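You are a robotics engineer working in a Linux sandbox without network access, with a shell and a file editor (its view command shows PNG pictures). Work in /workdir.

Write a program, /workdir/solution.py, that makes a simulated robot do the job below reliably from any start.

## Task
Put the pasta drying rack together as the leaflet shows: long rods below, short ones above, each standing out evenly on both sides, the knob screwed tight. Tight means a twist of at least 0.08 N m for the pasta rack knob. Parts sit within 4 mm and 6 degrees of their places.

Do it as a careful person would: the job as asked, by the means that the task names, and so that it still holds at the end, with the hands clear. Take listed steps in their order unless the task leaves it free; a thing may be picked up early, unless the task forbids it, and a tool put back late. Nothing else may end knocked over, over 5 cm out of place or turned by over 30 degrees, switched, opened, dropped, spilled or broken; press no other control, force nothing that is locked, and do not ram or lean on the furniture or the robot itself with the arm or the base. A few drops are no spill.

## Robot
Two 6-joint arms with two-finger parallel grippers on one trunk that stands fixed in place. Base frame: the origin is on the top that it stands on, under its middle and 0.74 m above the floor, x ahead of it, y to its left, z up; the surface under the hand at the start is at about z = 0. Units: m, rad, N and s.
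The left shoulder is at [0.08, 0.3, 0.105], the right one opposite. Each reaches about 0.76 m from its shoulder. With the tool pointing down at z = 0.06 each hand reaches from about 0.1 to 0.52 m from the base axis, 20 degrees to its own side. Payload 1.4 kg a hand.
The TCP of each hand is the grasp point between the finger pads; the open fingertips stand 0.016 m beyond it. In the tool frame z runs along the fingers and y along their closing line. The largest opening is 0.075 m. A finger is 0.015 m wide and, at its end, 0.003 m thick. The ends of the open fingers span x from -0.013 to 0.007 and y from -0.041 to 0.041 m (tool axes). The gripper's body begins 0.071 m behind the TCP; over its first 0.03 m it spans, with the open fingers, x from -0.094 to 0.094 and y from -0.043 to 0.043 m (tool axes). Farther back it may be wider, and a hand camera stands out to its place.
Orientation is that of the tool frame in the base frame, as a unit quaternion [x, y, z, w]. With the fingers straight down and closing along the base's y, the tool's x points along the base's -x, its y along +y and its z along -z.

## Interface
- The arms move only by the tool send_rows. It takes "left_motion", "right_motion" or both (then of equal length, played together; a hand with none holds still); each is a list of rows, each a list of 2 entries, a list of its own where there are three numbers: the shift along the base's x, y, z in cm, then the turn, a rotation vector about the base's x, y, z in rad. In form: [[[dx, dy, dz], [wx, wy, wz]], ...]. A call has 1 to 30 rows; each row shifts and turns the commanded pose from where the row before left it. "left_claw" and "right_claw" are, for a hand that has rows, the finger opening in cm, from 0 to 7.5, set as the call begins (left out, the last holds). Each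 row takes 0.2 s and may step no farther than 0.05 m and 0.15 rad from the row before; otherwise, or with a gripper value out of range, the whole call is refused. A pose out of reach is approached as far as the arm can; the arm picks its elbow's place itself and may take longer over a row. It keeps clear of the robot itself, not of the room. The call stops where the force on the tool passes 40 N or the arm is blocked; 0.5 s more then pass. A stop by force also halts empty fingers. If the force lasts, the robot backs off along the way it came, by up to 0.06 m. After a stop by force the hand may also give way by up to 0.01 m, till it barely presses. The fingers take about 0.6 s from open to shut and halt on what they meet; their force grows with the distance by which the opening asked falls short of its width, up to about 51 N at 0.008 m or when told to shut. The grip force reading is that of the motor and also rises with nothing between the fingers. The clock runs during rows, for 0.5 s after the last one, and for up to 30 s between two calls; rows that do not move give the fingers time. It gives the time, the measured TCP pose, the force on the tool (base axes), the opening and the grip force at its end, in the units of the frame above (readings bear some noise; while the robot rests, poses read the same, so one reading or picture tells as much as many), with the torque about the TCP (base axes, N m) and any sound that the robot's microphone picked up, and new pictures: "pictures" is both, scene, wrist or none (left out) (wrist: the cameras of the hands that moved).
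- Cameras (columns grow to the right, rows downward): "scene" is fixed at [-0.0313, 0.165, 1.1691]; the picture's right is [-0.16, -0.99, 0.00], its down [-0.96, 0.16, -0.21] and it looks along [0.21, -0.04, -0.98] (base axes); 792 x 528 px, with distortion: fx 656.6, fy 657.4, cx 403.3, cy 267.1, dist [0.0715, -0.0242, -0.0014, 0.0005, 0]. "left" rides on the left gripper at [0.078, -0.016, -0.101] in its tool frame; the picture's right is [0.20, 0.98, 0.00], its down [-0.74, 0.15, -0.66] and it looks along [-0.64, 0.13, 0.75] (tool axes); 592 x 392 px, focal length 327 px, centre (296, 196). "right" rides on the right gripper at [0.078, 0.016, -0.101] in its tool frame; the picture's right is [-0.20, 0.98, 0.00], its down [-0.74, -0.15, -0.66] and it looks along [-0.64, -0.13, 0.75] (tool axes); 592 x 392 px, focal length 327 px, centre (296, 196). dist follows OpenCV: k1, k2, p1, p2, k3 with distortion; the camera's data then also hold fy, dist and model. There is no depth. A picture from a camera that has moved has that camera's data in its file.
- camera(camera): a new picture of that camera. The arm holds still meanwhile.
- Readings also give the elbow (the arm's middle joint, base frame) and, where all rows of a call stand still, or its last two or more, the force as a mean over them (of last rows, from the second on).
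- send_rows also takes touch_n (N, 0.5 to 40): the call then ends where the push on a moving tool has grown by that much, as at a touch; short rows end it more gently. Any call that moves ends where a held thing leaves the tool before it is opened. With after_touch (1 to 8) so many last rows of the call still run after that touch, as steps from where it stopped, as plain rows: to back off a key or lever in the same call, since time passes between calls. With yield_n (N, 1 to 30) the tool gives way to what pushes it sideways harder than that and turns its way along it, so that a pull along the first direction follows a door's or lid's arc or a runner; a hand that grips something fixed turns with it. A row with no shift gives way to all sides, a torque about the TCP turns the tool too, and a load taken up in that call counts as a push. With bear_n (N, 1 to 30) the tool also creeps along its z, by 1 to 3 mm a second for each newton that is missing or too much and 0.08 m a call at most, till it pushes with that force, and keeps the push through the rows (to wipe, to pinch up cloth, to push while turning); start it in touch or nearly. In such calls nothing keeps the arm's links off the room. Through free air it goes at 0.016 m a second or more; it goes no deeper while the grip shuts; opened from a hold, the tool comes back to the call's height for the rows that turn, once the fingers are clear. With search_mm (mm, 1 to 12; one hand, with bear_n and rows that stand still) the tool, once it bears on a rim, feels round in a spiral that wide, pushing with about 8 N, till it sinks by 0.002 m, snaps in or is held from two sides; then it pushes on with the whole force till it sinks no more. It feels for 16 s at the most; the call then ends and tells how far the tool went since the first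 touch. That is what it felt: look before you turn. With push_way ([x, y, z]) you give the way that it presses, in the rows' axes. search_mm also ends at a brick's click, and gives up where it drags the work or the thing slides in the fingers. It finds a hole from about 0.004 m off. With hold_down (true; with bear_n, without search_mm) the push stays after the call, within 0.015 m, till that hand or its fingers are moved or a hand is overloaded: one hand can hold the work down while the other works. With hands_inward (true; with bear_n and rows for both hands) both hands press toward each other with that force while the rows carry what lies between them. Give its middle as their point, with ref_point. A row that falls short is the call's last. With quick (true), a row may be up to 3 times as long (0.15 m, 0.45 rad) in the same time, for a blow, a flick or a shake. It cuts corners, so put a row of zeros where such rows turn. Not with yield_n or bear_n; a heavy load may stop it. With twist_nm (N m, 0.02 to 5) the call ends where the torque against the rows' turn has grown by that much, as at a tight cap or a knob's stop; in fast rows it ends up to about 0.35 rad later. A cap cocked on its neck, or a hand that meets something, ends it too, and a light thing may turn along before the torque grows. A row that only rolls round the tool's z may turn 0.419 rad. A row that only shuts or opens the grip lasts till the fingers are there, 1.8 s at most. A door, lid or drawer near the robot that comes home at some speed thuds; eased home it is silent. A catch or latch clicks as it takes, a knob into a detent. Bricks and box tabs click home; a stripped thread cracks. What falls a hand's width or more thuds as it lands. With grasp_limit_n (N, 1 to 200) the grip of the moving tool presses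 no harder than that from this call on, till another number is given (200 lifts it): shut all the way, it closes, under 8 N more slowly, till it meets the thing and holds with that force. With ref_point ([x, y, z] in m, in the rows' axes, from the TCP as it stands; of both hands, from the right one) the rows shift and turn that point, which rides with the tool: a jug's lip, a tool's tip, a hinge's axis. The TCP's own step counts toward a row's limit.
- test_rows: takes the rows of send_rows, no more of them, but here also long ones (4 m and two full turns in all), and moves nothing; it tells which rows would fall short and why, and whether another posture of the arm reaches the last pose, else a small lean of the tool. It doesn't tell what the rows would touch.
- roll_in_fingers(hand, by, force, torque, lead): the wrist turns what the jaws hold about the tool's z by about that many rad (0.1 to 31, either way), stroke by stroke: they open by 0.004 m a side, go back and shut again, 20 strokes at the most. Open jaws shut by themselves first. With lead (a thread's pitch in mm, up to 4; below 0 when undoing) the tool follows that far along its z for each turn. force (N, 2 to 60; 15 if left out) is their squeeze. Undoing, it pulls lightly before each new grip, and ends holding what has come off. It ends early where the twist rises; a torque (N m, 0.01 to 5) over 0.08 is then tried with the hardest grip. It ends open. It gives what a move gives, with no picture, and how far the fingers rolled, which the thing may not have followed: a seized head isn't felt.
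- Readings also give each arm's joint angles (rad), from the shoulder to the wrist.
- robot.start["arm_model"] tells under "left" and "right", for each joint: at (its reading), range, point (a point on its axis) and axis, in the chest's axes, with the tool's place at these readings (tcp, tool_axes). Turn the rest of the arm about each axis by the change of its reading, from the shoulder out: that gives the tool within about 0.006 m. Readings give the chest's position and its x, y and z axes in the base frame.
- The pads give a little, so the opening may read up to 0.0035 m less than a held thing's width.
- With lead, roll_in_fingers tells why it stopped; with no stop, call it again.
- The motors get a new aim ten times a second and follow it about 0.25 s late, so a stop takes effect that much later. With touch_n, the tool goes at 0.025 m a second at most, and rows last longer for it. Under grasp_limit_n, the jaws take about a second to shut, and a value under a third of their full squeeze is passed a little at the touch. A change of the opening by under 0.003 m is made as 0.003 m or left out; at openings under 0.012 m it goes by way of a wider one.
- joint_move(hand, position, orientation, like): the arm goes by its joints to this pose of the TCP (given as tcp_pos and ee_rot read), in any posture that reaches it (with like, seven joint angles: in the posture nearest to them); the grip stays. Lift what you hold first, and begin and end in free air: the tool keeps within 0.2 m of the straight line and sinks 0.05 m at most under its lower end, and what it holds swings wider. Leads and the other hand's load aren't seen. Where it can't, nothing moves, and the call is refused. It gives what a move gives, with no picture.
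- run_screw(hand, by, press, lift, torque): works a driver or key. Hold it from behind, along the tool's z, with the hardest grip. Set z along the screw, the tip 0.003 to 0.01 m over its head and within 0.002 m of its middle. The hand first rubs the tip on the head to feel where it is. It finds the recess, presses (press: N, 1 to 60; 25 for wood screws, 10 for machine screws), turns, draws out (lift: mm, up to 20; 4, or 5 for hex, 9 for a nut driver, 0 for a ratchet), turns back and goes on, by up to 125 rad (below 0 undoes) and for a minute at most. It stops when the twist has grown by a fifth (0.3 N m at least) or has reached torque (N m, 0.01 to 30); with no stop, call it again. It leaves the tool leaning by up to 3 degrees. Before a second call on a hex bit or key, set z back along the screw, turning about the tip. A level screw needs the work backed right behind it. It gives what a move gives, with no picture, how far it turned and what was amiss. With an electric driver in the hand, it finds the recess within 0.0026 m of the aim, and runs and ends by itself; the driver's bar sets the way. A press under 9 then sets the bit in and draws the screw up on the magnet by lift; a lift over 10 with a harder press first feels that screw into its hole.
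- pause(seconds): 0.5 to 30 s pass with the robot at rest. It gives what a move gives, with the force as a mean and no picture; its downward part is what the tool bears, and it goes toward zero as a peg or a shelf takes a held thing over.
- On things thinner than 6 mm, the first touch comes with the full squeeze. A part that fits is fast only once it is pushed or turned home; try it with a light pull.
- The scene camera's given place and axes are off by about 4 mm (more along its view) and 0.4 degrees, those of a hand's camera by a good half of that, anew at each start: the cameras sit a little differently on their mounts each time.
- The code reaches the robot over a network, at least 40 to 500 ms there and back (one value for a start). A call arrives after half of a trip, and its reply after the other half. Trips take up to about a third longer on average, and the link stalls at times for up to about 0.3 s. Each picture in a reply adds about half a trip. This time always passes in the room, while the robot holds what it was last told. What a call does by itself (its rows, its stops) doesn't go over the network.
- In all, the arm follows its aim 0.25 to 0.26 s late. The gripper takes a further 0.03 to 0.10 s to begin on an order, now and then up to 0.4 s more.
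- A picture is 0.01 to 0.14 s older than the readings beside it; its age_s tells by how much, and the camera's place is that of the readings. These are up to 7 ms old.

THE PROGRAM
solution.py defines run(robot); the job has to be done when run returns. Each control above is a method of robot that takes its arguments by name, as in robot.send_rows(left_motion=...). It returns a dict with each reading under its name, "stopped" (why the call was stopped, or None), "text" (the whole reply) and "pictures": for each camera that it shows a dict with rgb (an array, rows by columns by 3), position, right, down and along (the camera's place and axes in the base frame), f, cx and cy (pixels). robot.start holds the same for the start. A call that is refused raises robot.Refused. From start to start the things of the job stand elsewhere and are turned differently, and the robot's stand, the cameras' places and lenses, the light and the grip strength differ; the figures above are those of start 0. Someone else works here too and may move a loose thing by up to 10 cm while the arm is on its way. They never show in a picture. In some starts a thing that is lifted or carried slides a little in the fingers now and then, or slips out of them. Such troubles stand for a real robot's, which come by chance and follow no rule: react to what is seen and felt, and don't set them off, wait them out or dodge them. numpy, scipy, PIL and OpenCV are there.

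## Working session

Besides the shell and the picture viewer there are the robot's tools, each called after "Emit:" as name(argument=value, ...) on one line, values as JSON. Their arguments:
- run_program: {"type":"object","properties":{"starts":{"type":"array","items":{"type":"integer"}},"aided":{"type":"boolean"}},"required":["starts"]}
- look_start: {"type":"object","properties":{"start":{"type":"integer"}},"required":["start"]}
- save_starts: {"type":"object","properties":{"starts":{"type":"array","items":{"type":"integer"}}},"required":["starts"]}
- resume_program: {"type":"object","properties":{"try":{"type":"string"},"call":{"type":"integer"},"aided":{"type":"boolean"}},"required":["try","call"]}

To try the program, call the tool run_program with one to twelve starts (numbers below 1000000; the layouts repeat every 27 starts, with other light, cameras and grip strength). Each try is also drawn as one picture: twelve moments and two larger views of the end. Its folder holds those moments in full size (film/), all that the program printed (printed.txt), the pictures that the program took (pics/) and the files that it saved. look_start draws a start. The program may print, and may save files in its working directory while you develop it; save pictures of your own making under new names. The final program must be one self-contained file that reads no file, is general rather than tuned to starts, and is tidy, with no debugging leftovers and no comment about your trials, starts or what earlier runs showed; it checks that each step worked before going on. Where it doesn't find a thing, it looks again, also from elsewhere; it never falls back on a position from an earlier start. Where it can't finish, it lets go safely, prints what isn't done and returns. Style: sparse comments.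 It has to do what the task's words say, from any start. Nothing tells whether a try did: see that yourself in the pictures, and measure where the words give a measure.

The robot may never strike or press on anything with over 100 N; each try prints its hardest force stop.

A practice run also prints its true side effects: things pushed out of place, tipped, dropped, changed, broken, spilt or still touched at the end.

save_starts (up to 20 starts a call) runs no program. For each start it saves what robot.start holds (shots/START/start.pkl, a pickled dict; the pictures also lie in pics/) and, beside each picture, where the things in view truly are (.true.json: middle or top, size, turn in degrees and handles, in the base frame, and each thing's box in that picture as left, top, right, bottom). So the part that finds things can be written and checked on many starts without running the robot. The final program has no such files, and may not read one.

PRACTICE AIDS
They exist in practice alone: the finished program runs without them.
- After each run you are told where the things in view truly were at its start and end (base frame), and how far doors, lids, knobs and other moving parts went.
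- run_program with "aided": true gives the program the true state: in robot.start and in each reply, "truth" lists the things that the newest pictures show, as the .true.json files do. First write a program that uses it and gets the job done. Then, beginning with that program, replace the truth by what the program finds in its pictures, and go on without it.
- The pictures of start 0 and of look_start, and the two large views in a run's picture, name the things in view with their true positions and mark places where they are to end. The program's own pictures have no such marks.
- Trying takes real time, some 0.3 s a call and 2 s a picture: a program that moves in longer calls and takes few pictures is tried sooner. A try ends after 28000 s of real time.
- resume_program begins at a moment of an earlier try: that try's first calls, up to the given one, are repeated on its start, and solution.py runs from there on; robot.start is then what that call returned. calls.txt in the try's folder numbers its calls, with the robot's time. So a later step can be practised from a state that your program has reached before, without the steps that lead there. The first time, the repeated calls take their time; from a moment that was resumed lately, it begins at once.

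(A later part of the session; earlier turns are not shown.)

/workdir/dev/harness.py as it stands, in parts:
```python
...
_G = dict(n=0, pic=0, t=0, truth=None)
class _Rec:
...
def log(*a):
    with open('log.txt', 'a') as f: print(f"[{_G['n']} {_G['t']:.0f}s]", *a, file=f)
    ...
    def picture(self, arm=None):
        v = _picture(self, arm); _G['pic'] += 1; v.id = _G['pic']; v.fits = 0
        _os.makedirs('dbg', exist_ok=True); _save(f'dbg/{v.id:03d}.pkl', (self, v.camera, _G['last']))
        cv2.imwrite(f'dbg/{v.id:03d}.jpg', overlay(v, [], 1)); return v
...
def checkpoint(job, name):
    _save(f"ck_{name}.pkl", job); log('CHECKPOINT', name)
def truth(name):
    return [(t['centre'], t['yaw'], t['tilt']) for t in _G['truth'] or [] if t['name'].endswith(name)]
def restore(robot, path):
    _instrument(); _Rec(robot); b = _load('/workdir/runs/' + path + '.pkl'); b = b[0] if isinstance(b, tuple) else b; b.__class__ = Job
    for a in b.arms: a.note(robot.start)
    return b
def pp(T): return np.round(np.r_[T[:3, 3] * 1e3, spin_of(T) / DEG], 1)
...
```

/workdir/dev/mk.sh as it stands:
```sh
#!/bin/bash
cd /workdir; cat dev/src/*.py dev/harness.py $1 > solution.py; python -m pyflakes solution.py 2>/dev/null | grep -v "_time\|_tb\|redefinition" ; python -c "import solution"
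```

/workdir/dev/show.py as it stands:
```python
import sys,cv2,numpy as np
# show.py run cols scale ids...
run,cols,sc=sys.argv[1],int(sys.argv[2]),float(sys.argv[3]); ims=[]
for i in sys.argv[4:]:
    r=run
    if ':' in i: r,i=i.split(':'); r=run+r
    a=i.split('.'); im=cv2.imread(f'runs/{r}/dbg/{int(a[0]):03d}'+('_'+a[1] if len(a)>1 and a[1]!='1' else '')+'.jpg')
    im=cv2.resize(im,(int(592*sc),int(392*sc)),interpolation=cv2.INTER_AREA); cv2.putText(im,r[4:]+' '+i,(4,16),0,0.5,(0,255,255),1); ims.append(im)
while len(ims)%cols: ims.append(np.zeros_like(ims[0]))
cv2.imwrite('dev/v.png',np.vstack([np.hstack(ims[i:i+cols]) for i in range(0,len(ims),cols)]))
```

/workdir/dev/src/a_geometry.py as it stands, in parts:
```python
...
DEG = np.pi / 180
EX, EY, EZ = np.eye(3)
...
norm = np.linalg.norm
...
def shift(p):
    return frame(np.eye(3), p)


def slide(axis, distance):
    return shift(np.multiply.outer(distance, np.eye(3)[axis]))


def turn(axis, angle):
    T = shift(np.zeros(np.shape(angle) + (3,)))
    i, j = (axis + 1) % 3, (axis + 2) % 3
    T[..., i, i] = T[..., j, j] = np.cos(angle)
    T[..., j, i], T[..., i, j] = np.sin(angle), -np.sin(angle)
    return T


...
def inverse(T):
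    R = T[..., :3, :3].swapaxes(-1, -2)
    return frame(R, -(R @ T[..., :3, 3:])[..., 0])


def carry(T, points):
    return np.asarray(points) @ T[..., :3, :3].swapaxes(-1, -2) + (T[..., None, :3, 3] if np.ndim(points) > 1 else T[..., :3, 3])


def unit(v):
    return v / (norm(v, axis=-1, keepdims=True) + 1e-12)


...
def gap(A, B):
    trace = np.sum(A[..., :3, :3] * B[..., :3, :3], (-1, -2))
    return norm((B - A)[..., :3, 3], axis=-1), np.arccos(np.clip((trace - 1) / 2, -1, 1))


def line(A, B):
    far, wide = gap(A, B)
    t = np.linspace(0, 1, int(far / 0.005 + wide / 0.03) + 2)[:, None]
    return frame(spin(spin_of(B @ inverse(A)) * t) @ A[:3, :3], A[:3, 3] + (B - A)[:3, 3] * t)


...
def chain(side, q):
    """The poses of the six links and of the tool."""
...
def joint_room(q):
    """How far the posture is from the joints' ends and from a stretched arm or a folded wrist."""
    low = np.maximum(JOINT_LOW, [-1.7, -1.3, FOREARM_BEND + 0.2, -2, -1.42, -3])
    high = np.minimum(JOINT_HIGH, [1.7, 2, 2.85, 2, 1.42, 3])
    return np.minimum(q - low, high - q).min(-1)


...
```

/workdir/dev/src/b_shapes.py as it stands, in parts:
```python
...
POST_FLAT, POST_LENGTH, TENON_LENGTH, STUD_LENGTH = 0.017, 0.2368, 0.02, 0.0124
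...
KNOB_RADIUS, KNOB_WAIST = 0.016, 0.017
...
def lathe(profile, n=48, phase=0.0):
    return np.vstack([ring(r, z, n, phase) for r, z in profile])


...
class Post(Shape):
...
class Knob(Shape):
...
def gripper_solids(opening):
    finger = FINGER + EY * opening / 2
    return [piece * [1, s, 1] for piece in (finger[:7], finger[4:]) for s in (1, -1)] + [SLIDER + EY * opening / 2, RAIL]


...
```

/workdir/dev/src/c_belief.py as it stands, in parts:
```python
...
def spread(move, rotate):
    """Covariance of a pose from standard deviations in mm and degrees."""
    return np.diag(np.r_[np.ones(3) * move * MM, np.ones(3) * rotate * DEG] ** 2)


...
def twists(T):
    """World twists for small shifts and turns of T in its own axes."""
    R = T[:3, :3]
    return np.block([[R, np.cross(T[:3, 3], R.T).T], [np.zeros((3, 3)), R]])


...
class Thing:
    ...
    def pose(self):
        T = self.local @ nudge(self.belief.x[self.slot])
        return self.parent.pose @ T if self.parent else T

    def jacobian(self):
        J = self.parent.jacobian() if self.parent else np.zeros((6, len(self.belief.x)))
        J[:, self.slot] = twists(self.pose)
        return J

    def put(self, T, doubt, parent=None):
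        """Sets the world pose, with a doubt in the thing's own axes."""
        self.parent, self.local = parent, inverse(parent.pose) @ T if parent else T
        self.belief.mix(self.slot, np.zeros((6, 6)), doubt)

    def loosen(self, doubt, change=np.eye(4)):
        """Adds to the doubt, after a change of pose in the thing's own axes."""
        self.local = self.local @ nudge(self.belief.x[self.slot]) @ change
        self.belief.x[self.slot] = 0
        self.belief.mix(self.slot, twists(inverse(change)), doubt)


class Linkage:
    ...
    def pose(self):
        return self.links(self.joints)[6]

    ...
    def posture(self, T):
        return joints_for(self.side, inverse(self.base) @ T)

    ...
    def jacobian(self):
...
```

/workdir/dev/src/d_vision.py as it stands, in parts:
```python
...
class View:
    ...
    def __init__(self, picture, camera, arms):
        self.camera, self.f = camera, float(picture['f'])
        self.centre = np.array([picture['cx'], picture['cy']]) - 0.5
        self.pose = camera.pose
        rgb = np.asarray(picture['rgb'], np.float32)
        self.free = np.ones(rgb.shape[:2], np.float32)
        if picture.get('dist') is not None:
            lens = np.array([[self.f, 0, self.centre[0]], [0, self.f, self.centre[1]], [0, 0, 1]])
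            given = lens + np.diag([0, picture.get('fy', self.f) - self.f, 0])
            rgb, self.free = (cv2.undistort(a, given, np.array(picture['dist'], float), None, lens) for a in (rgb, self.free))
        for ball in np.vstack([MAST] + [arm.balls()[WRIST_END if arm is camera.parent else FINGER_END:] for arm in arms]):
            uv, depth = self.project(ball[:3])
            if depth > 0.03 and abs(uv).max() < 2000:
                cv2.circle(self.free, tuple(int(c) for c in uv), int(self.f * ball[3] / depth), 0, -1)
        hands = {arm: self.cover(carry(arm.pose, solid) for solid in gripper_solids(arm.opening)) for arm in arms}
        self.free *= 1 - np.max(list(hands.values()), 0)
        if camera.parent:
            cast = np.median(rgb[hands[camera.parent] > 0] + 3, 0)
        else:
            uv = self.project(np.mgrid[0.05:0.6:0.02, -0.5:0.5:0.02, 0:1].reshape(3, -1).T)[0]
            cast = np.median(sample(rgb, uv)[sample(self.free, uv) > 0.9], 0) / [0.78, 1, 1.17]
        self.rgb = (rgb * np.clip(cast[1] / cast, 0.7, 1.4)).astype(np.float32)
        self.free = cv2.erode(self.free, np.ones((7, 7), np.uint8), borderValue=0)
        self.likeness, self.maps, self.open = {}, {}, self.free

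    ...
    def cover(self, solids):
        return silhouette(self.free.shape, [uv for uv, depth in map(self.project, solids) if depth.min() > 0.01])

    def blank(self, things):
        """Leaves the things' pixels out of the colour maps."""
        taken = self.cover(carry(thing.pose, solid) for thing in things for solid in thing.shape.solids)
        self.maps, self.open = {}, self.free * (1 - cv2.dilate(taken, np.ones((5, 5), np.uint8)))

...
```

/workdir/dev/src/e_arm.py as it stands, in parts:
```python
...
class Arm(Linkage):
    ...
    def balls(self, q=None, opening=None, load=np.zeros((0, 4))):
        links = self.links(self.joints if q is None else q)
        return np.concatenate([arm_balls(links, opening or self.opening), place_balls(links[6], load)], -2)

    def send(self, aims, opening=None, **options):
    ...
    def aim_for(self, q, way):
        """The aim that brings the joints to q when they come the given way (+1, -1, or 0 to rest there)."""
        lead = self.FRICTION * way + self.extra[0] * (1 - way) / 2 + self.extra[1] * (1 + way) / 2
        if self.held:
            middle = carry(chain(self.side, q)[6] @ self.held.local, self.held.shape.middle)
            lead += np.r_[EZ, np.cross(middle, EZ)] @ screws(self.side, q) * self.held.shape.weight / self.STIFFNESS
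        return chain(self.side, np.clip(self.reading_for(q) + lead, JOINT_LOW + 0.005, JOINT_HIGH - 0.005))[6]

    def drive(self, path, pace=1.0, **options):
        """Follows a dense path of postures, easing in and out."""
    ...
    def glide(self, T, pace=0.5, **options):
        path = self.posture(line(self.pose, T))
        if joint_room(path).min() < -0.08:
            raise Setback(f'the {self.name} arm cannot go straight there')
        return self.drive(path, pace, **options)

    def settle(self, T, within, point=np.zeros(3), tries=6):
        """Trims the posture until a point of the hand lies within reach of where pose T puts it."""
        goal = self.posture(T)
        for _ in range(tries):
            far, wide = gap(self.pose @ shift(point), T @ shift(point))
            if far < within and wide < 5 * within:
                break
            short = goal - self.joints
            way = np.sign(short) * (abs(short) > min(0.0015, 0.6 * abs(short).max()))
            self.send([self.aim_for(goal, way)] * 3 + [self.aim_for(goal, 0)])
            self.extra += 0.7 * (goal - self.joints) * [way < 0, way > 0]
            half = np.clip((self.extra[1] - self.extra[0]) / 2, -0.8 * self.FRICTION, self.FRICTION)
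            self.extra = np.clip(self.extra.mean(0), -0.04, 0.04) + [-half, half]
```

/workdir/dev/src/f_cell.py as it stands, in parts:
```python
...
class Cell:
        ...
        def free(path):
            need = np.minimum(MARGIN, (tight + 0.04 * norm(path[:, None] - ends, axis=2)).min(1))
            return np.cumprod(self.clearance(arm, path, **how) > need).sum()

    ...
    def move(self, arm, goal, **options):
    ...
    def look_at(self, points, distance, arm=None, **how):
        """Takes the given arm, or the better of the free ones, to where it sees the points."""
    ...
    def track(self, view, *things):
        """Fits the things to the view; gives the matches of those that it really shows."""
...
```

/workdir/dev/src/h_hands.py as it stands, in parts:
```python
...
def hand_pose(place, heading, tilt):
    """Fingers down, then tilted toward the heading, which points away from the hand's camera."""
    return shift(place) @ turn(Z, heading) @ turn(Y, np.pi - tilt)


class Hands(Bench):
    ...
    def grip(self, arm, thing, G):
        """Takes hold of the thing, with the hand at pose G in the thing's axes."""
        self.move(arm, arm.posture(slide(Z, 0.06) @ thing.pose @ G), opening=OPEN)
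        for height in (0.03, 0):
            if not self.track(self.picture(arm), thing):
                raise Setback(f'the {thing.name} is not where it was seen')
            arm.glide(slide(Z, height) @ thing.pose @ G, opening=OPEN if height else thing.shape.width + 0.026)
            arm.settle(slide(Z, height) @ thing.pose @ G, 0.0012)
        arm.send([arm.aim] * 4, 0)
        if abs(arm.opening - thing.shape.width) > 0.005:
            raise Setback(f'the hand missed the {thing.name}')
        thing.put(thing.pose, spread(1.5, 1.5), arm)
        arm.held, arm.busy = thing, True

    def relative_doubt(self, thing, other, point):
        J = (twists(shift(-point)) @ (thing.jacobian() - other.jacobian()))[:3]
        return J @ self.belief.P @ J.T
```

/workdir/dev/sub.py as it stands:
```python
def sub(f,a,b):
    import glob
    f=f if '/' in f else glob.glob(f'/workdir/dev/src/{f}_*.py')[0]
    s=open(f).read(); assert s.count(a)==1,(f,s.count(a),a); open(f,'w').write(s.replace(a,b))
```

View /workdir/dev/v.png

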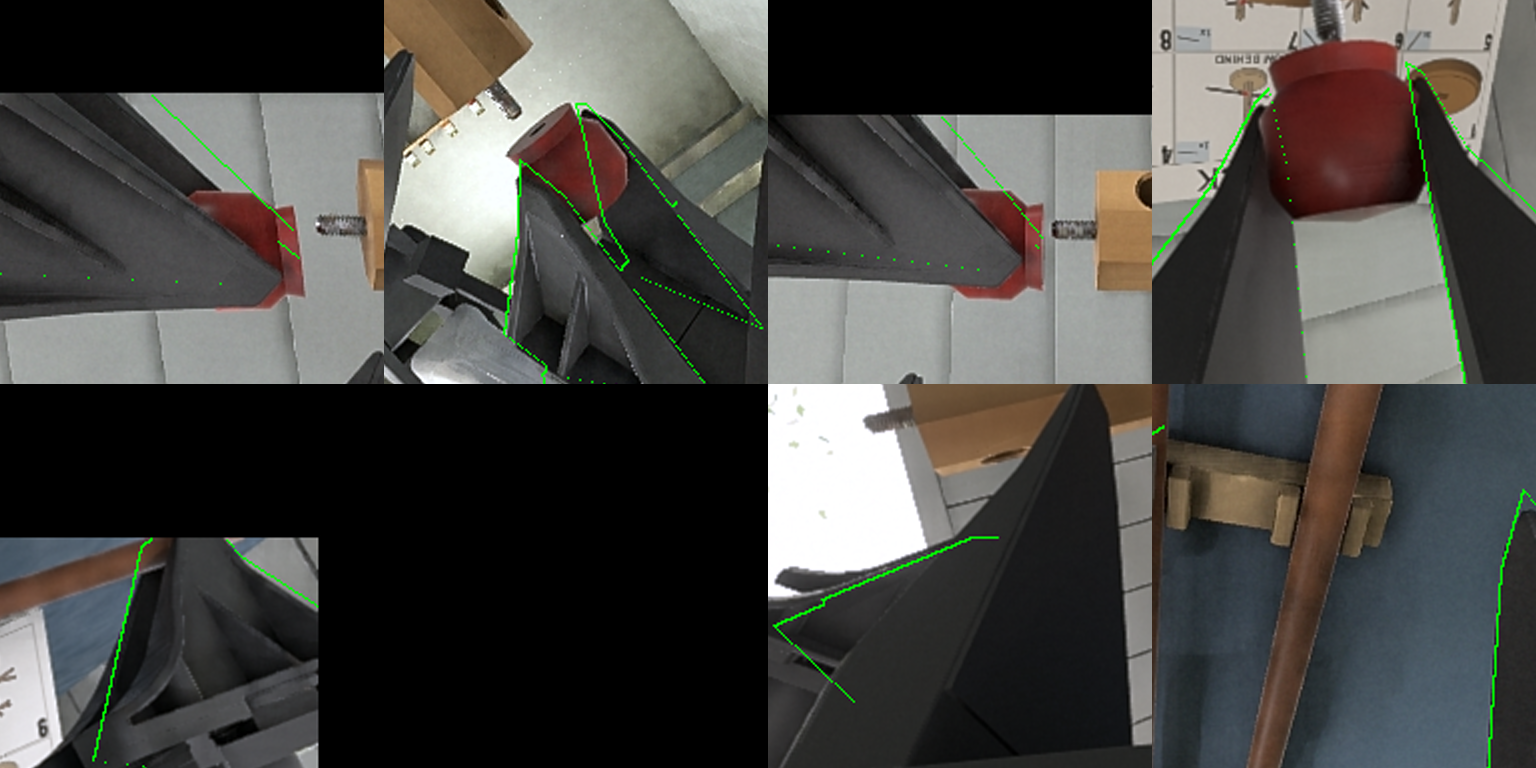

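```bash
cd /workdir; python - <<'E'
exec(open('dev/sub.py').read())
sub('d','''        hands = {arm: self.cover(carry(arm.pose, solid) for solid in gripper_solids(arm.opening)) for arm in arms}
        self.free *= 1 - np.max(list(hands.values()), 0)
        if camera.parent:
            cast = np.median(rgb[hands[camera.parent] > 0] + 3, 0)
''','''        if camera.parent:
            cast = np.median(rgb[self.hand(camera.parent, 0)] + 3, 0)
''')
sub('d','''        self.free = cv2.erode(self.free, np.ones((7, 7), np.uint8), borderValue=0)
''','''        r, g, b = cv2.split(cv2.GaussianBlur(self.rgb, (0, 0), 1.5) + 10)
        for arm in arms:
            near = self.hand(arm, 0.003 if arm is camera.parent else 0.01)
            self.free[(r < 1.2 * b) & (self.hand(arm, 0) | near & (b < 1.15 * r) & (g < 120))] = 0
        self.free = cv2.erode(self.free, np.ones((7, 7), np.uint8), borderValue=0)
''')
sub('d','''    def blank(self, things):''','''    def hand(self, arm, margin):
        halo = margin * np.vstack([np.eye(3), -np.eye(3)])
        return self.cover(carry(arm.pose, np.vstack(solid[:, None] + halo)) for solid in gripper_solids(arm.opening)) > 0

    def blank(self, things):''')
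sub('c','''    def loosen(self, doubt, change=np.eye(4)):''','''    def attach(self, parent, doubt):
        """Lets the thing ride on another parent from where it is."""
        T, P = self.pose, self.belief.P
        A = np.linalg.solve(twists(T), self.jacobian() - (parent.jacobian() if parent else 0))
        self.parent, self.local, self.belief.x[self.slot] = parent, inverse(parent.pose) @ T if parent else T, 0
        P[self.slot] = A @ P
        P[:, self.slot] = P @ A.T
        P[self.slot, self.slot] += doubt

    def loosen(self, doubt, change=np.eye(4)):''')
s=open('dev/src/e_arm.py').read()
i=s.index('    def settle(')
s=s[:i]+'''    def settle(self, T, within, point=np.zeros(3), onward=-EZ, tries=6):
        """Comes at pose T again and again, each joint from the same side, until a point of the hand is on its line."""
        goal = self.posture(T)
        run_up = goal - self.posture(shift(-0.006 * onward) @ T)
        way = np.where(run_up < -0.001, -1, 1)
        run_up = way * np.maximum(abs(run_up), 0.009)
        for left in range(tries, -1, -1):
            off = carry(self.pose, point) - carry(T, point)
            miss = norm(off - 0.7 * (off @ onward) * onward)
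            if not left or miss < within and gap(self.pose, T)[1] < 0.015:
                return miss
            self.send([self.aim_for(goal - run_up, -way)] * 2
                      + [self.aim_for(goal - run_up * s, way) for s in (0.9, 0.6, 0.35, 0.15, 0.05, 0, 0)] + [self.aim_for(goal, 0.5 * way)])
            self.extra += 0.8 * np.clip(goal - self.joints, -0.01, 0.01)
'''
open('dev/src/e_arm.py','w').write(s)
sub('h','thing.put(thing.pose, spread(1.5, 1.5), arm)','thing.attach(arm, spread(1.5, 1.5))')
E
cat > dev/x7.py <<'E'
def run(robot):
    b=restore(robot,'017_start18/dbg/002'); L,R=b.arms; post=b.post; foot=b.foot; knob=b.knob
    R.aim=chain(-1,R.read)[6]; knob.shape=Knob(); post.shape=Post(); knob.loosen(spread([4,4,0],0))
    G=hand_pose([0,0,KNOB_WAIST],-15*DEG,45*DEG)@slide(Z,-0.003)
    b.grip(R,knob,G); log('open',R.opening)
    R.glide(slide(Z,0.08)@R.pose); b.track(b.picture(R),knob); log('in hand',pp(inverse(R.pose)@knob.pose@G))
    Gh=lambda: inverse(knob.pose)@R.pose
    ys=np.arange(0,360,5)*DEG; ok=joint_room(R.posture(post.pose@slide(Z,POST_LENGTH+0.02)@turn(Z,ys)@G)); yaw=ys[ok.argmax()]; log(ok.max())
    goal=lambda h,y=0: post.pose@slide(Z,POST_LENGTH+h)@turn(Z,yaw+y)
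    b.move(R,R.posture(goal(0.035)@Gh())); R.glide(goal(0.019)@Gh())
    R.claim=np.vstack(R.balls(R.posture(goal(0.01,np.arange(-45,46,15)*DEG)@Gh())))
    sights=[]; knob.loosen(spread(0.5,1.5))
    def rel(h): log('rel',pp(inverse(goal(h))@knob.pose),np.sqrt(np.linalg.eigvalsh(b.relative_doubt(knob,post,knob.pose[:3,3])))*1e3,sights[-1:])
    for k in range(3):
        pts=carry(post.pose,lathe([(0.018,z) for z in (0.17,0.2,0.236,0.25,0.28)],4))
        v=b.look_at(pts,(0.13,0.35),L,subjects=[knob,post],dislike=lambda s,q:3*abs(s[:,2]-0.1)+sum(2*(s@p)**2 for p in sights[-1:]))
        sights.append(unit(v.pose[:3,3]-pts.mean(0)))
        b.track(v,post,knob); rel(0.016); b.track(b.picture(R),post,knob); rel(0.016)
        log('miss',R.settle(goal(0.016)@Gh(),0.0007,inverse(Gh())[:3,3]))
    for k in range(6):
        log('miss',R.settle(goal(0.014)@Gh(),0.0,inverse(Gh())[:3,3],tries=1),np.round((R.posture(goal(0.014)@Gh())-R.joints)*1e3,1),np.round(R.extra[0]*1e3,1))
    b.track(b.picture(L),post,knob); rel(0.014); b.track(b.picture(R),post,knob); rel(0.014)
    log('miss',R.settle(goal(0.014)@Gh(),0.0004,inverse(Gh())[:3,3])); rel(0.014)
    b.yaw=yaw; checkpoint(b,'over')
    for h in (0.011,0.008,0.005):
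        R.glide(goal(h)@Gh(),0.1); b.picture(L); log(h,pp(inverse(goal(0))@knob.pose),R.force,truth('knob'),truth('post'))
    b.picture(R)
    checkpoint(b,'on')
E
dev/mk.sh dev/x7.py
```

```text
(no output)
```

Emit:
resume_program(try="017_start18", call=123, aided=true)

```text
start 18: the program ran to its end; ended at 389 s after 49 calls; force stops 0; side effects: rack knob is still touched; picture: runs/020_start18/film.png
truly, at the start (base frame, m): pasta rack foot middle [0.331, 0.035, 0.015], turned 97.0 degrees; pasta rack post middle [0.459, -0.254, 0.017], turned -122.0 degrees; long drying rod middle [0.224, 0.35, 0.018], turned -77.0 degrees; long drying rod middle [0.269, 0.36, 0.018], turned -77.0 degrees; long drying rod middle [0.314, 0.37, 0.018], turned -77.0 degrees; long drying rod middle [0.359, 0.38, 0.018], turned -77.0 degrees; short drying rod middle [0.17, -0.214, 0.018], turned -82.0 degrees; short drying rod middle [0.216, -0.208, 0.018], turned -82.0 degrees; short drying rod middle [0.261, -0.201, 0.018], turned -82.0 degrees; pasta rack knob middle [0.367, -0.374, 0.016], turned 88.0 degrees; long rod rest middle [0.291, 0.365, 0.009], turned -77.0 degrees; pasta rack leaflet middle [0.626, 0.293, 0.133], turned -74.0 degrees; short rod rest middle [0.216, -0.208, 0.009], turned -82.0 degrees
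truly, at the end (base frame, m): pasta rack foot middle [0.331, 0.034, 0.015], turned 97.0 degrees; pasta rack post middle [0.331, 0.033, 0.144], turned 96.0 degrees; long drying rod middle [0.224, 0.35, 0.018], turned -77.0 degrees; long drying rod middle [0.269, 0.36, 0.018], turned -77.0 degrees; long drying rod middle [0.314, 0.37, 0.018], turned -77.0 degrees; long drying rod middle [0.359, 0.38, 0.018], turned -77.0 degrees; short drying rod middle [0.17, -0.214, 0.018], turned -82.0 degrees; short drying rod middle [0.216, -0.208, 0.018], turned -82.0 degrees; short drying rod middle [0.261, -0.201, 0.018], turned -82.0 degrees; pasta rack knob middle [0.331, 0.033, 0.287], turned 165.0 degrees; short rod rest middle [0.216, -0.208, 0.009], turned -82.0 degrees; long rod rest middle [0.291, 0.365, 0.009], turned -77.0 degrees; pasta rack leaflet middle [0.626, 0.293, 0.133], turned -74.0 degrees
```

```bash
cd /workdir; grep -v "fit .*\.2 " runs/020_start18/log.txt | cut -c1-220; tail -3 runs/020_start18/calls.txt; python dev/show.py 020_start18 3 1 4 6 8 11 14 15
```

```text
[2 277s]    fit 1.1 right surprise 0 knob n47 0.96/0.00 d2.5
[6 286s]    fit 2.1 right surprise 6 knob n91 1.00/0.00 d1.7
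[8 291s] open 0.0288
[10 294s]    fit 3.1 right surprise 7 knob n40 0.97/0.00 d3.3
[10 294s] in hand [-1.8 -0.5  4.1 -0.4  2.2  0.4]
[10 294s] 0.33777148825963144
[14 307s] rel [ 3.4 -2.6  3.3 -1.7 -2.4  0.1] [0.2036 0.2342 0.9436] [array([-0.9127,  0.3826,  0.1438])]
[15 307s]    fit 5.1 right surprise 31 post n54 0.97/0.19 d3.1 | knob n55 0.91/0.00 d2.4
[15 307s] rel [ 5.  -1.5  2.8 -1.9 -2.7 -0.5] [0.1186 0.1371 0.2978] [array([-0.9127,  0.3826,  0.1438])]
[20 323s] miss 0.0006364036393657734
[22 329s]    fit 6.1 left surprise 32 post n133 0.95/0.72 d3.4 | knob n12 0.62/0.00 d3.3
[22 329s] rel [-0.1  1.4  0.2  0.2 -0.   0.3] [0.1926 0.2234 0.5312] [array([ 0.1702,  0.9849, -0.0323])]
[23 329s]    fit 7.1 right surprise 6 post n76 0.68/0.83 d0.9 | knob n46 0.93/0.00 d0.3
[23 329s] rel [ 0.7  1.7 -0.3  0.3 -0.1 -0.2] [0.1094 0.1203 0.377 ] [array([ 0.1702,  0.9849, -0.0323])]
[24 333s] miss 0.000580159401984571
[26 339s] rel [ 1.4 -0.3  0.9 -0.2 -0.  -0.2] [0.235  0.2516 0.3716] [array([-0.8987,  0.3955,  0.1894])]
[27 339s]    fit 9.1 right surprise 6 post n65 0.89/0.27 d1.1 | knob n49 0.84/0.00 d0.1
[27 339s] rel [ 3.  -0.3  1.3 -0.2 -0.2 -0.6] [0.1003 0.1139 0.2867] [array([-0.8987,  0.3955,  0.1894])]
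[32 355s] miss 0.0004385381673722995
[33 358s] miss 0.0007111820796575641 [-0.5  1.9 -0.1 -1.4 -0.6  0.3] [  6.2 -14.   17.8  -5.9   4.9   6.3]
[34 361s] miss 0.0005613858068974026 [-0.8  1.3 -5.7  4.6 -2.9  1.9] [  5.6 -12.9  13.3  -2.2   2.6   7.8]
[35 364s] miss 0.0002625996637108598 [-1.2  2.5 -6.4  3.7 -2.8  2.5] [  4.6 -10.9   8.2   0.8   0.4   9.8]
[36 366s] miss 0.0006037933829838782 [-0.6 -2.6 -0.1  0.2 -0.5  4. ] [  4.1 -13.    8.1   0.9  -0.   13. ]
[37 369s] miss 0.00041414199144983865 [-0.1 -1.  -2.   1.3 -0.7 -1.7] [  4.  -13.8   6.5   1.9  -0.6  11.6]
[38 372s] miss 0.0006631622544672737 [ 0.8 -4.4  3.1 -2.8 -0.7 -1.3] [  4.6 -17.3   9.   -0.3  -1.1  10.6]
[39 372s]    fit 10.1 left surprise 5 post n228 0.96/0.90 d0.7 | knob n18 0.72/0.00 d1.2
[39 372s] rel [ 0.  -0.4 -2.   0.1  0.4  0. ] [0.2314 0.3101 0.6643] [array([-0.8987,  0.3955,  0.1894])]
[40 372s]    fit 11.1 right surprise 1 post n75 0.68/0.97 d0.3 | knob n57 0.05/0.00 d0.1
[40 372s]    fit 11.3 right surprise 1 post n75 0.68/0.97 d0.3
[40 372s]    fit 11.4 right surprise 1 post n75 0.68/0.97 d0.3
[40 372s] rel [ 1.1 -0.3 -2.   0.   0.3  0.1] [0.0917 0.1205 0.2746] [array([-0.8987,  0.3955,  0.1894])]
[42 379s] miss 0.0003523024473656826
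[42 379s] rel [-0.2 -0.3  0.   0.1  0.3 -0.1] [0.2829 0.3689 0.4335] [array([-0.8987,  0.3955,  0.1894])]
[42 379s] CHECKPOINT over
[44 382s] 0.011 [-2.2  0.3 13.1 -0.1 -0.2  0. ] [ 0.5  1.5 -0.8] [([0.33, 0.032, 0.287], 165.0, 0)] [([0.331, 0.033, 0.144], 96.0, 0)]
[46 385s] 0.008 [-3.1  0.3 12.6 -0.2 -0.5 -0. ] [-1.2 -0.9 -0.8] [([0.33, 0.031, 0.287], 165.0, 1)] [([0.33, 0.032, 0.144], 96.0, 1)]
[48 388s] 0.005 [-0.2 -0.1 12.3 -0.2 -1.3 -0.2] [-0.2 -0.3 -0.4] [([0.331, 0.033, 0.287], 165.0, 0)] [([0.331, 0.033, 0.144], 96.0, 0)]
[49 388s] CHECKPOINT on
170 388.1 s send_rows
171 388.5 s camera
172 388.9 s camera
```

View /workdir/dev/v.png

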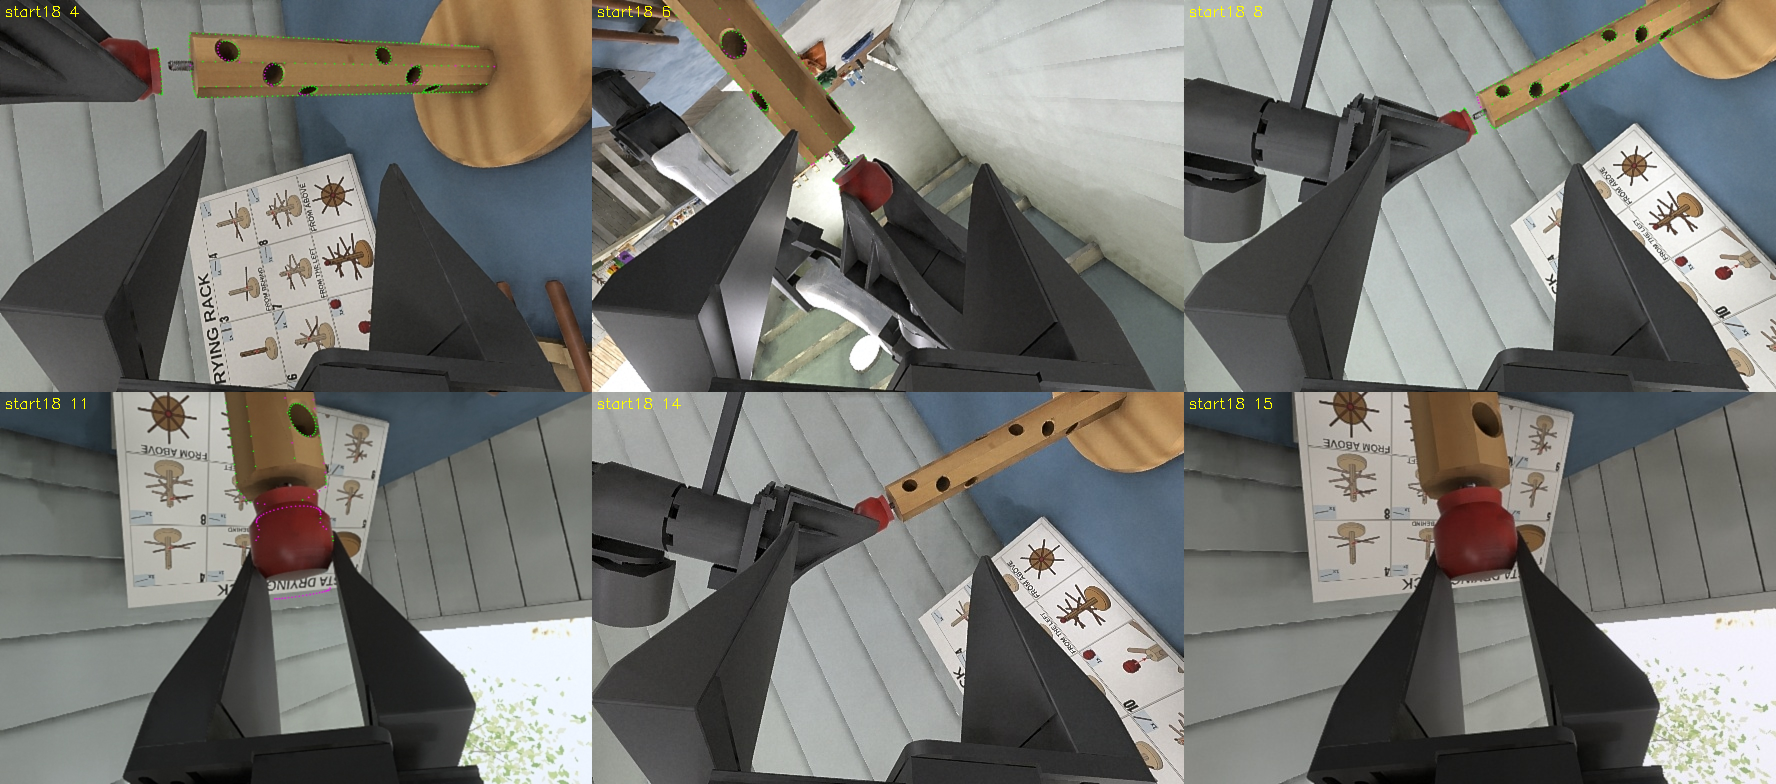

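```bash
cd /workdir; cat > dev/x8.py <<'E'
def run(robot):
    b=restore(robot,'020_start18/ck_on'); L,R=b.arms; post=b.post; foot=b.foot; knob=b.knob
    G=hand_pose([0,0,KNOB_WAIST],-15*DEG,45*DEG)@slide(Z,-0.003)
    goal=lambda h,y=0: post.pose@slide(Z,POST_LENGTH+h)@turn(Z,b.yaw+y)
    R.send([R.aim]*1,0.046); R.held=None; knob.put(goal(0.005),spread([0.2,0.2,3],0.5),post); b.track(b.picture(R),post,knob)
    def show(): b.picture(L); log(pp(inverse(goal(0))@R.pose@inverse(G)),R.force,_G['last'].get('right_torque'),R.opening,truth('knob'),truth('post'))
    show()
    def orbit(a,c,h,**k): return R.drive(R.posture(goal(h,np.linspace(a,c,30)*DEG)@G),0.8,**k)
    a=0; h=0.004
    for i in range(22):
        orbit(a,38,h); a=-38; R.send([R.aim]*1,0); r=orbit(38,-38,h-0.001); log(r['right_torque']); show(); R.send([R.aim]*1,0.046)
        if i%3==2:
            knob.loosen(spread([0,0,1.5],0)); foot.loosen(spread([1,1,0],[0,0,3])); b.track(b.picture(R),post,knob); h=(inverse(goal(0))@knob.pose)[2,3]; log('h',h)
    checkpoint(b,'turned')
E
dev/mk.sh dev/x8.py
```

```text
(no output)
```

Emit:
resume_program(try="020_start18", call=172, aided=true)

```text
start 18: the program ran to its end; ended at 679 s after 120 calls; force stops 0; side effects: none; picture: runs/021_start18/film.png
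truly, at the start (base frame, m): pasta rack foot middle [0.331, 0.035, 0.015], turned 97.0 degrees; pasta rack post middle [0.459, -0.254, 0.017], turned -122.0 degrees; long drying rod middle [0.224, 0.35, 0.018], turned -77.0 degrees; long drying rod middle [0.269, 0.36, 0.018], turned -77.0 degrees; long drying rod middle [0.314, 0.37, 0.018], turned -77.0 degrees; long drying rod middle [0.359, 0.38, 0.018], turned -77.0 degrees; short drying rod middle [0.17, -0.214, 0.018], turned -82.0 degrees; short drying rod middle [0.216, -0.208, 0.018], turned -82.0 degrees; short drying rod middle [0.261, -0.201, 0.018], turned -82.0 degrees; pasta rack knob middle [0.367, -0.374, 0.016], turned 88.0 degrees; long rod rest middle [0.291, 0.365, 0.009], turned -77.0 degrees; pasta rack leaflet middle [0.626, 0.293, 0.133], turned -74.0 degrees; short rod rest middle [0.216, -0.208, 0.009], turned -82.0 degrees
truly, at the end (base frame, m): pasta rack foot middle [0.331, 0.034, 0.015], turned 97.0 degrees; pasta rack post middle [0.331, 0.034, 0.144], turned 97.0 degrees; long drying rod middle [0.224, 0.35, 0.018], turned -77.0 degrees; long drying rod middle [0.269, 0.36, 0.018], turned -77.0 degrees; long drying rod middle [0.314, 0.37, 0.018], turned -77.0 degrees; long drying rod middle [0.359, 0.38, 0.018], turned -77.0 degrees; short drying rod middle [0.17, -0.214, 0.018], turned -82.0 degrees; short drying rod middle [0.216, -0.208, 0.018], turned -82.0 degrees; short drying rod middle [0.261, -0.201, 0.018], turned -82.0 degrees; pasta rack knob middle [0.331, 0.034, 0.283], turned -57.0 degrees; short rod rest middle [0.216, -0.208, 0.009], turned -82.0 degrees; long rod rest middle [0.291, 0.365, 0.009], turned -77.0 degrees; pasta rack leaflet middle [0.626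, 0.293, 0.133], turned -74.0 degrees
```

```bash
cd /workdir; grep -v "fit .*\.2 " runs/021_start18/log.txt | cut -c1-200; tail -1 runs/021_start18/calls.txt
```

```text
[2 390s]    fit 1.1 right surprise 4 post n61 0.67/0.92 d1.0 | knob n91 0.35/0.00 d2.4
[2 390s]    fit 1.3 right surprise 2 post n60 0.76/0.85 d0.9
[2 390s]    fit 1.4 right surprise 2 post n60 0.76/0.85 d0.9
[3 390s] [ 2.2  1.9 16.7  0.7 -1.7  0.9] [0.5 0.8 1.1] None 0.0458 [([0.328, 0.042, 0.288], 176.0, 38)] [([0.331, 0.034, 0.144], 97.0, 0)]
[6 402s] [0.0, 0.01, -0.01]
[7 402s] [  0.9  -3.6   9.8  -0.3  -1.3 -38.2] [-1.6 -2.2  1.2] None 0.0299 [([0.337, 0.036, 0.288], 87.0, 34)] [([0.331, 0.033, 0.144], 97.0, 0)]
[11 415s] [0.03, -0.02, 0.03]
[12 415s] [  1.7  -3.1   7.7  -0.4  -0.8 -38.1] [0.  1.2 0.2] None 0.0334 [([0.334, 0.036, 0.289], 15.0, 29)] [([0.329, 0.036, 0.144], 97.0, 2)]
[16 428s] [-0.02, -0.01, -0.02]
[17 428s] [  0.2  -4.4   9.6  -0.4  -1.  -38. ] [0.7 0.9 1.6] None 0.0308 [([0.332, 0.034, 0.29], -55.0, 16)] [([0.33, 0.035, 0.144], 97.0, 1)]
[19 430s]    fit 6.1 right surprise 3 post n74 0.86/0.80 d1.4 | knob n88 0.81/0.00 d1.4
[19 430s] h 0.004724476928405719
[22 443s] [0.0, 0.01, 0.01]
[23 443s] [  0.7  -3.6   8.3  -0.3  -0.7 -38. ] [-0.3 -1.1  0.5] None 0.0288 [([0.33, 0.033, 0.287], -142.0, 0)] [([0.331, 0.033, 0.144], 96.0, 0)]
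[27 455s] [-0.07, 0.01, 0.02]
[28 455s] [  0.7  -4.8  10.4  -0.6  -1.2 -37.9] [0.  0.3 0.7] None 0.0304 [([0.332, 0.034, 0.286], 143.0, 0)] [([0.332, 0.034, 0.144], 96.0, 0)]
[32 468s] [-0.06, 0.02, 0.01]
[33 468s] [  1.5  -4.5   6.7  -0.5  -0.7 -38. ] [ 0.3 -1.8  0.5] None 0.029 [([0.329, 0.034, 0.286], 76.0, 0)] [([0.33, 0.034, 0.144], 96.0, 0)]
[35 470s]    fit 10.1 right surprise 2 post n77 0.80/0.80 d0.7 | knob n85 0.80/0.00 d0.8
[35 470s] h 0.004211973799476132
[38 482s] [-0.08, 0.12, 0.02]
[39 482s] [  1.7  -3.2   4.2  -0.4  -0.1 -37.9] [1.1 2.3 4.4] None 0.029 [([0.331, 0.034, 0.286], -6.0, 0)] [([0.331, 0.034, 0.144], 96.0, 0)]
[43 494s] [-0.14, 0.1, -0.02]
[44 494s] [  0.7  -5.2   9.4  -0.5  -1.  -38. ] [0.1 1.  4.3] None 0.0306 [([0.333, 0.033, 0.286], -82.0, 0)] [([0.332, 0.033, 0.144], 96.0, 0)]
[48 506s] [-0.08, 0.0, 0.01]
[49 506s] [  0.7  -5.   10.   -0.6  -1.1 -37.9] [-0.1 -0.9  0.6] None 0.0301 [([0.333, 0.033, 0.286], -158.0, 1)] [([0.332, 0.033, 0.144], 96.0, 1)]
[51 508s]    fit 14.1 right surprise 2 post n72 0.75/0.88 d0.8 | knob n97 0.85/0.00 d0.6
[51 508s] h 0.0033658534639497417
[54 520s] [0.01, -0.07, 0.01]
[55 520s] [  0.3  -3.8   4.4  -0.3  -0.3 -37.9] [-1.  -3.1  0.4] None 0.0288 [([0.332, 0.033, 0.285], 127.0, 0)] [([0.331, 0.033, 0.144], 96.0, 0)]
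[59 533s] [0.04, -0.14, -0.05]
[60 533s] [  0.1  -5.5   9.6  -0.6  -1.3 -38. ] [-2.3 -2.4 -0.2] None 0.0301 [([0.333, 0.033, 0.285], 51.0, 0)] [([0.332, 0.033, 0.144], 96.0, 0)]
[64 546s] [0.02, -0.01, -0.01]
[65 546s] [  0.4  -4.3   5.2  -0.3  -0.4 -38.1] [-0.5 -1.4  0.2] None 0.0306 [([0.332, 0.033, 0.285], -25.0, 0)] [([0.332, 0.033, 0.144], 96.0, 0)]
[67 547s]    fit 18.1 right surprise 2 post n78 0.74/0.94 d1.3 | knob n97 0.86/0.00 d0.7
[67 547s] h 0.0027728394390983957
[70 559s] [-0.08, 0.05, 0.06]
[71 559s] [  0.   -4.6   8.4  -0.8  -0.7 -37.5] [1.3 1.1 3.2] None 0.0288 [([0.332, 0.033, 0.285], -100.0, 0)] [([0.332, 0.033, 0.144], 96.0, 0)]
[75 572s] [-0.04, 0.0, 0.01]
[76 572s] [  0.6  -5.6   8.   -0.6  -0.9 -38.1] [ 0.5 -0.2  0.1] None 0.0301 [([0.334, 0.033, 0.285], -176.0, 1)] [([0.332, 0.033, 0.144], 96.0, 1)]
[80 584s] [-0.09, 0.1, 0.02]
[81 584s] [  0.8  -5.    8.6  -0.5  -1.1 -37.9] [0.4 0.4 3.4] None 0.0304 [([0.333, 0.033, 0.284], 108.0, 0)] [([0.332, 0.033, 0.144], 96.0, 0)]
[83 586s]    fit 22.1 right surprise 3 post n76 0.72/0.89 d1.3 | knob n97 0.80/0.00 d0.4
[83 586s] h 0.002053532233846911
[86 598s] [-0.07, -0.1, 0.06]
[87 598s] [  0.9  -5.2   5.   -0.5  -0.5 -37.9] [0.  0.2 1.1] None 0.029 [([0.332, 0.034, 0.284], 33.0, 0)] [([0.332, 0.034, 0.144], 96.0, 0)]
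[91 611s] [-0.14, 0.02, 0.04]
[92 611s] [  0.7  -5.3   8.2  -0.5  -1.2 -37.9] [0.6 0.5 3.3] None 0.0299 [([0.333, 0.033, 0.284], -43.0, 1)] [([0.332, 0.033, 0.144], 96.0, 1)]
[96 624s] [0.03, -0.06, 0.03]
[97 624s] [  0.4  -4.    3.2  -0.1  -0.2 -37.7] [-1.8 -1.6  1.1] None 0.0308 [([0.332, 0.034, 0.284], -119.0, 0)] [([0.332, 0.034, 0.144], 96.0, 0)]
[99 626s]    fit 26.1 right surprise 2 post n78 0.90/0.83 d0.5 | knob n59 0.78/0.00 d0.9
[99 626s] h 0.0014188903900190786
[102 638s] [-0.09, 0.03, 0.07]
[103 638s] [  1.1  -4.9   4.6  -0.4  -0.6 -37.8] [1.  1.  2.7] None 0.029 [([0.334, 0.033, 0.284], 168.0, 1)] [([0.333, 0.034, 0.144], 96.0, 1)]
[107 650s] [-0.1, 0.03, 0.07]
[108 650s] [  0.6  -5.4   6.6  -0.3  -1.  -38. ] [0.2 0.8 3.1] None 0.0299 [([0.334, 0.033, 0.283], 91.0, 1)] [([0.333, 0.033, 0.144], 96.0, 1)]
[112 663s] [0.02, -0.1, 0.03]
[113 663s] [  0.   -4.6   4.1  -0.2  -0.3 -37.5] [-0.8 -2.9 -0.5] None 0.0308 [([0.334, 0.033, 0.283], 16.0, 1)] [([0.332, 0.033, 0.144], 96.0, 1)]
[115 665s]    fit 30.1 right surprise 2 post n77 0.79/0.91 d1.1 | knob n71 0.83/0.00 d0.7
[115 665s] h 0.0007964451192442046
[118 677s] [-0.09, -0.02, -0.03]
[119 677s] [ -0.1  -6.    6.4  -0.5  -0.9 -38.1] [-1.  -0.7  0.3] None 0.0288 [([0.334, 0.033, 0.283], -57.0, 1)] [([0.332, 0.033, 0.144], 96.0, 1)]
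[120 679s] CHECKPOINT turned
292 679.0 s send_rows
```

```bash
cd /workdir; cat > dev/x8.py <<'E'
def run(robot):
    b=restore(robot,'021_start18/ck_turned'); L,R=b.arms; post=b.post; foot=b.foot; knob=b.knob
    G=hand_pose([0,0,KNOB_WAIST],-15*DEG,45*DEG)@slide(Z,-0.003); P=post.pose
    goal=lambda h,y=0: P@slide(Z,POST_LENGTH+h)@turn(Z,b.yaw+y)
    def show(): b.picture(L); log(pp(inverse(goal(0))@R.pose@inverse(G)),R.force,R.opening,truth('knob'),truth('post'))
    def orbit(a,c,h,pace=0.8,**k): return R.drive(R.posture(goal(h,np.linspace(a,c,30)*DEG)@G),pace,**k)
    a=-38; h=0.0
    for i in range(4):
        orbit(a,38,h); R.send([R.aim]*1,0)
        for a in (38,19,0,-19):
            r=orbit(a,a-19,h); log(r['right_torque'],r['right_contact_force'])
        a=-38; show(); R.send([R.aim]*1,0.046)
    orbit(a,38,h); R.send([R.aim]*1,0)
    try: orbit(38,-38,h,0.4,twist_nm=0.15)
    except Setback as e: log(e,_G['last']['text'][:600])
    show(); R.send([R.aim]*1,0.06); R.glide(R.pose@slide(Z,-0.06)); show(); log([t for t in _G['truth'] if 'knob' in t['name']])
E
dev/mk.sh dev/x8.py; python dev/show.py 021_start18 3 1 1 2 3 6 10 30
```

```text
(no output)
```

Emit:
resume_program(try="021_start18", call=292, aided=true)

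```text
start 18: the program crashed; ended at 777 s after 38 calls; force stops 0; side effects: none; picture: runs/022_start18/film.png
truly, at the start (base frame, m): pasta rack foot middle [0.331, 0.035, 0.015], turned 97.0 degrees; pasta rack post middle [0.459, -0.254, 0.017], turned -122.0 degrees; long drying rod middle [0.224, 0.35, 0.018], turned -77.0 degrees; long drying rod middle [0.269, 0.36, 0.018], turned -77.0 degrees; long drying rod middle [0.314, 0.37, 0.018], turned -77.0 degrees; long drying rod middle [0.359, 0.38, 0.018], turned -77.0 degrees; short drying rod middle [0.17, -0.214, 0.018], turned -82.0 degrees; short drying rod middle [0.216, -0.208, 0.018], turned -82.0 degrees; short drying rod middle [0.261, -0.201, 0.018], turned -82.0 degrees; pasta rack knob middle [0.367, -0.374, 0.016], turned 88.0 degrees; long rod rest middle [0.291, 0.365, 0.009], turned -77.0 degrees; pasta rack leaflet middle [0.626, 0.293, 0.133], turned -74.0 degrees; short rod rest middle [0.216, -0.208, 0.009], turned -82.0 degrees
truly, at the end (base frame, m): pasta rack foot middle [0.331, 0.034, 0.015], turned 97.0 degrees; pasta rack post middle [0.331, 0.034, 0.144], turned 96.0 degrees; long drying rod middle [0.224, 0.35, 0.018], turned -77.0 degrees; long drying rod middle [0.269, 0.36, 0.018], turned -77.0 degrees; long drying rod middle [0.314, 0.37, 0.018], turned -77.0 degrees; long drying rod middle [0.359, 0.38, 0.018], turned -77.0 degrees; short drying rod middle [0.17, -0.214, 0.018], turned -82.0 degrees; short drying rod middle [0.216, -0.208, 0.018], turned -82.0 degrees; short drying rod middle [0.261, -0.201, 0.018], turned -82.0 degrees; pasta rack knob middle [0.331, 0.034, 0.282], turned -73.0 degrees; short rod rest middle [0.216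, -0.208, 0.009], turned -82.0 degrees; long rod rest middle [0.291, 0.365, 0.009], turned -77.0 degrees; pasta rack leaflet middle [0.626, 0.293, 0.133], turned -74.0 degrees
Traceback (most recent call last):
  File "solution.py", line 1311, in run
    show(); R.send([R.aim]*1,0.06); R.glide(R.pose@slide(Z,-0.06)); show(); log([t for t in _G['truth'] if 'knob' in t['name']])
                                    ~~~~~~~^^^^^^^^^^^^^^^^^^^^^^^
  File "solution.py", line 886, in glide
    raise Setback(f'the {self.name} arm cannot go straight there')
<run_path>.Setback: the right arm cannot go straight there
```

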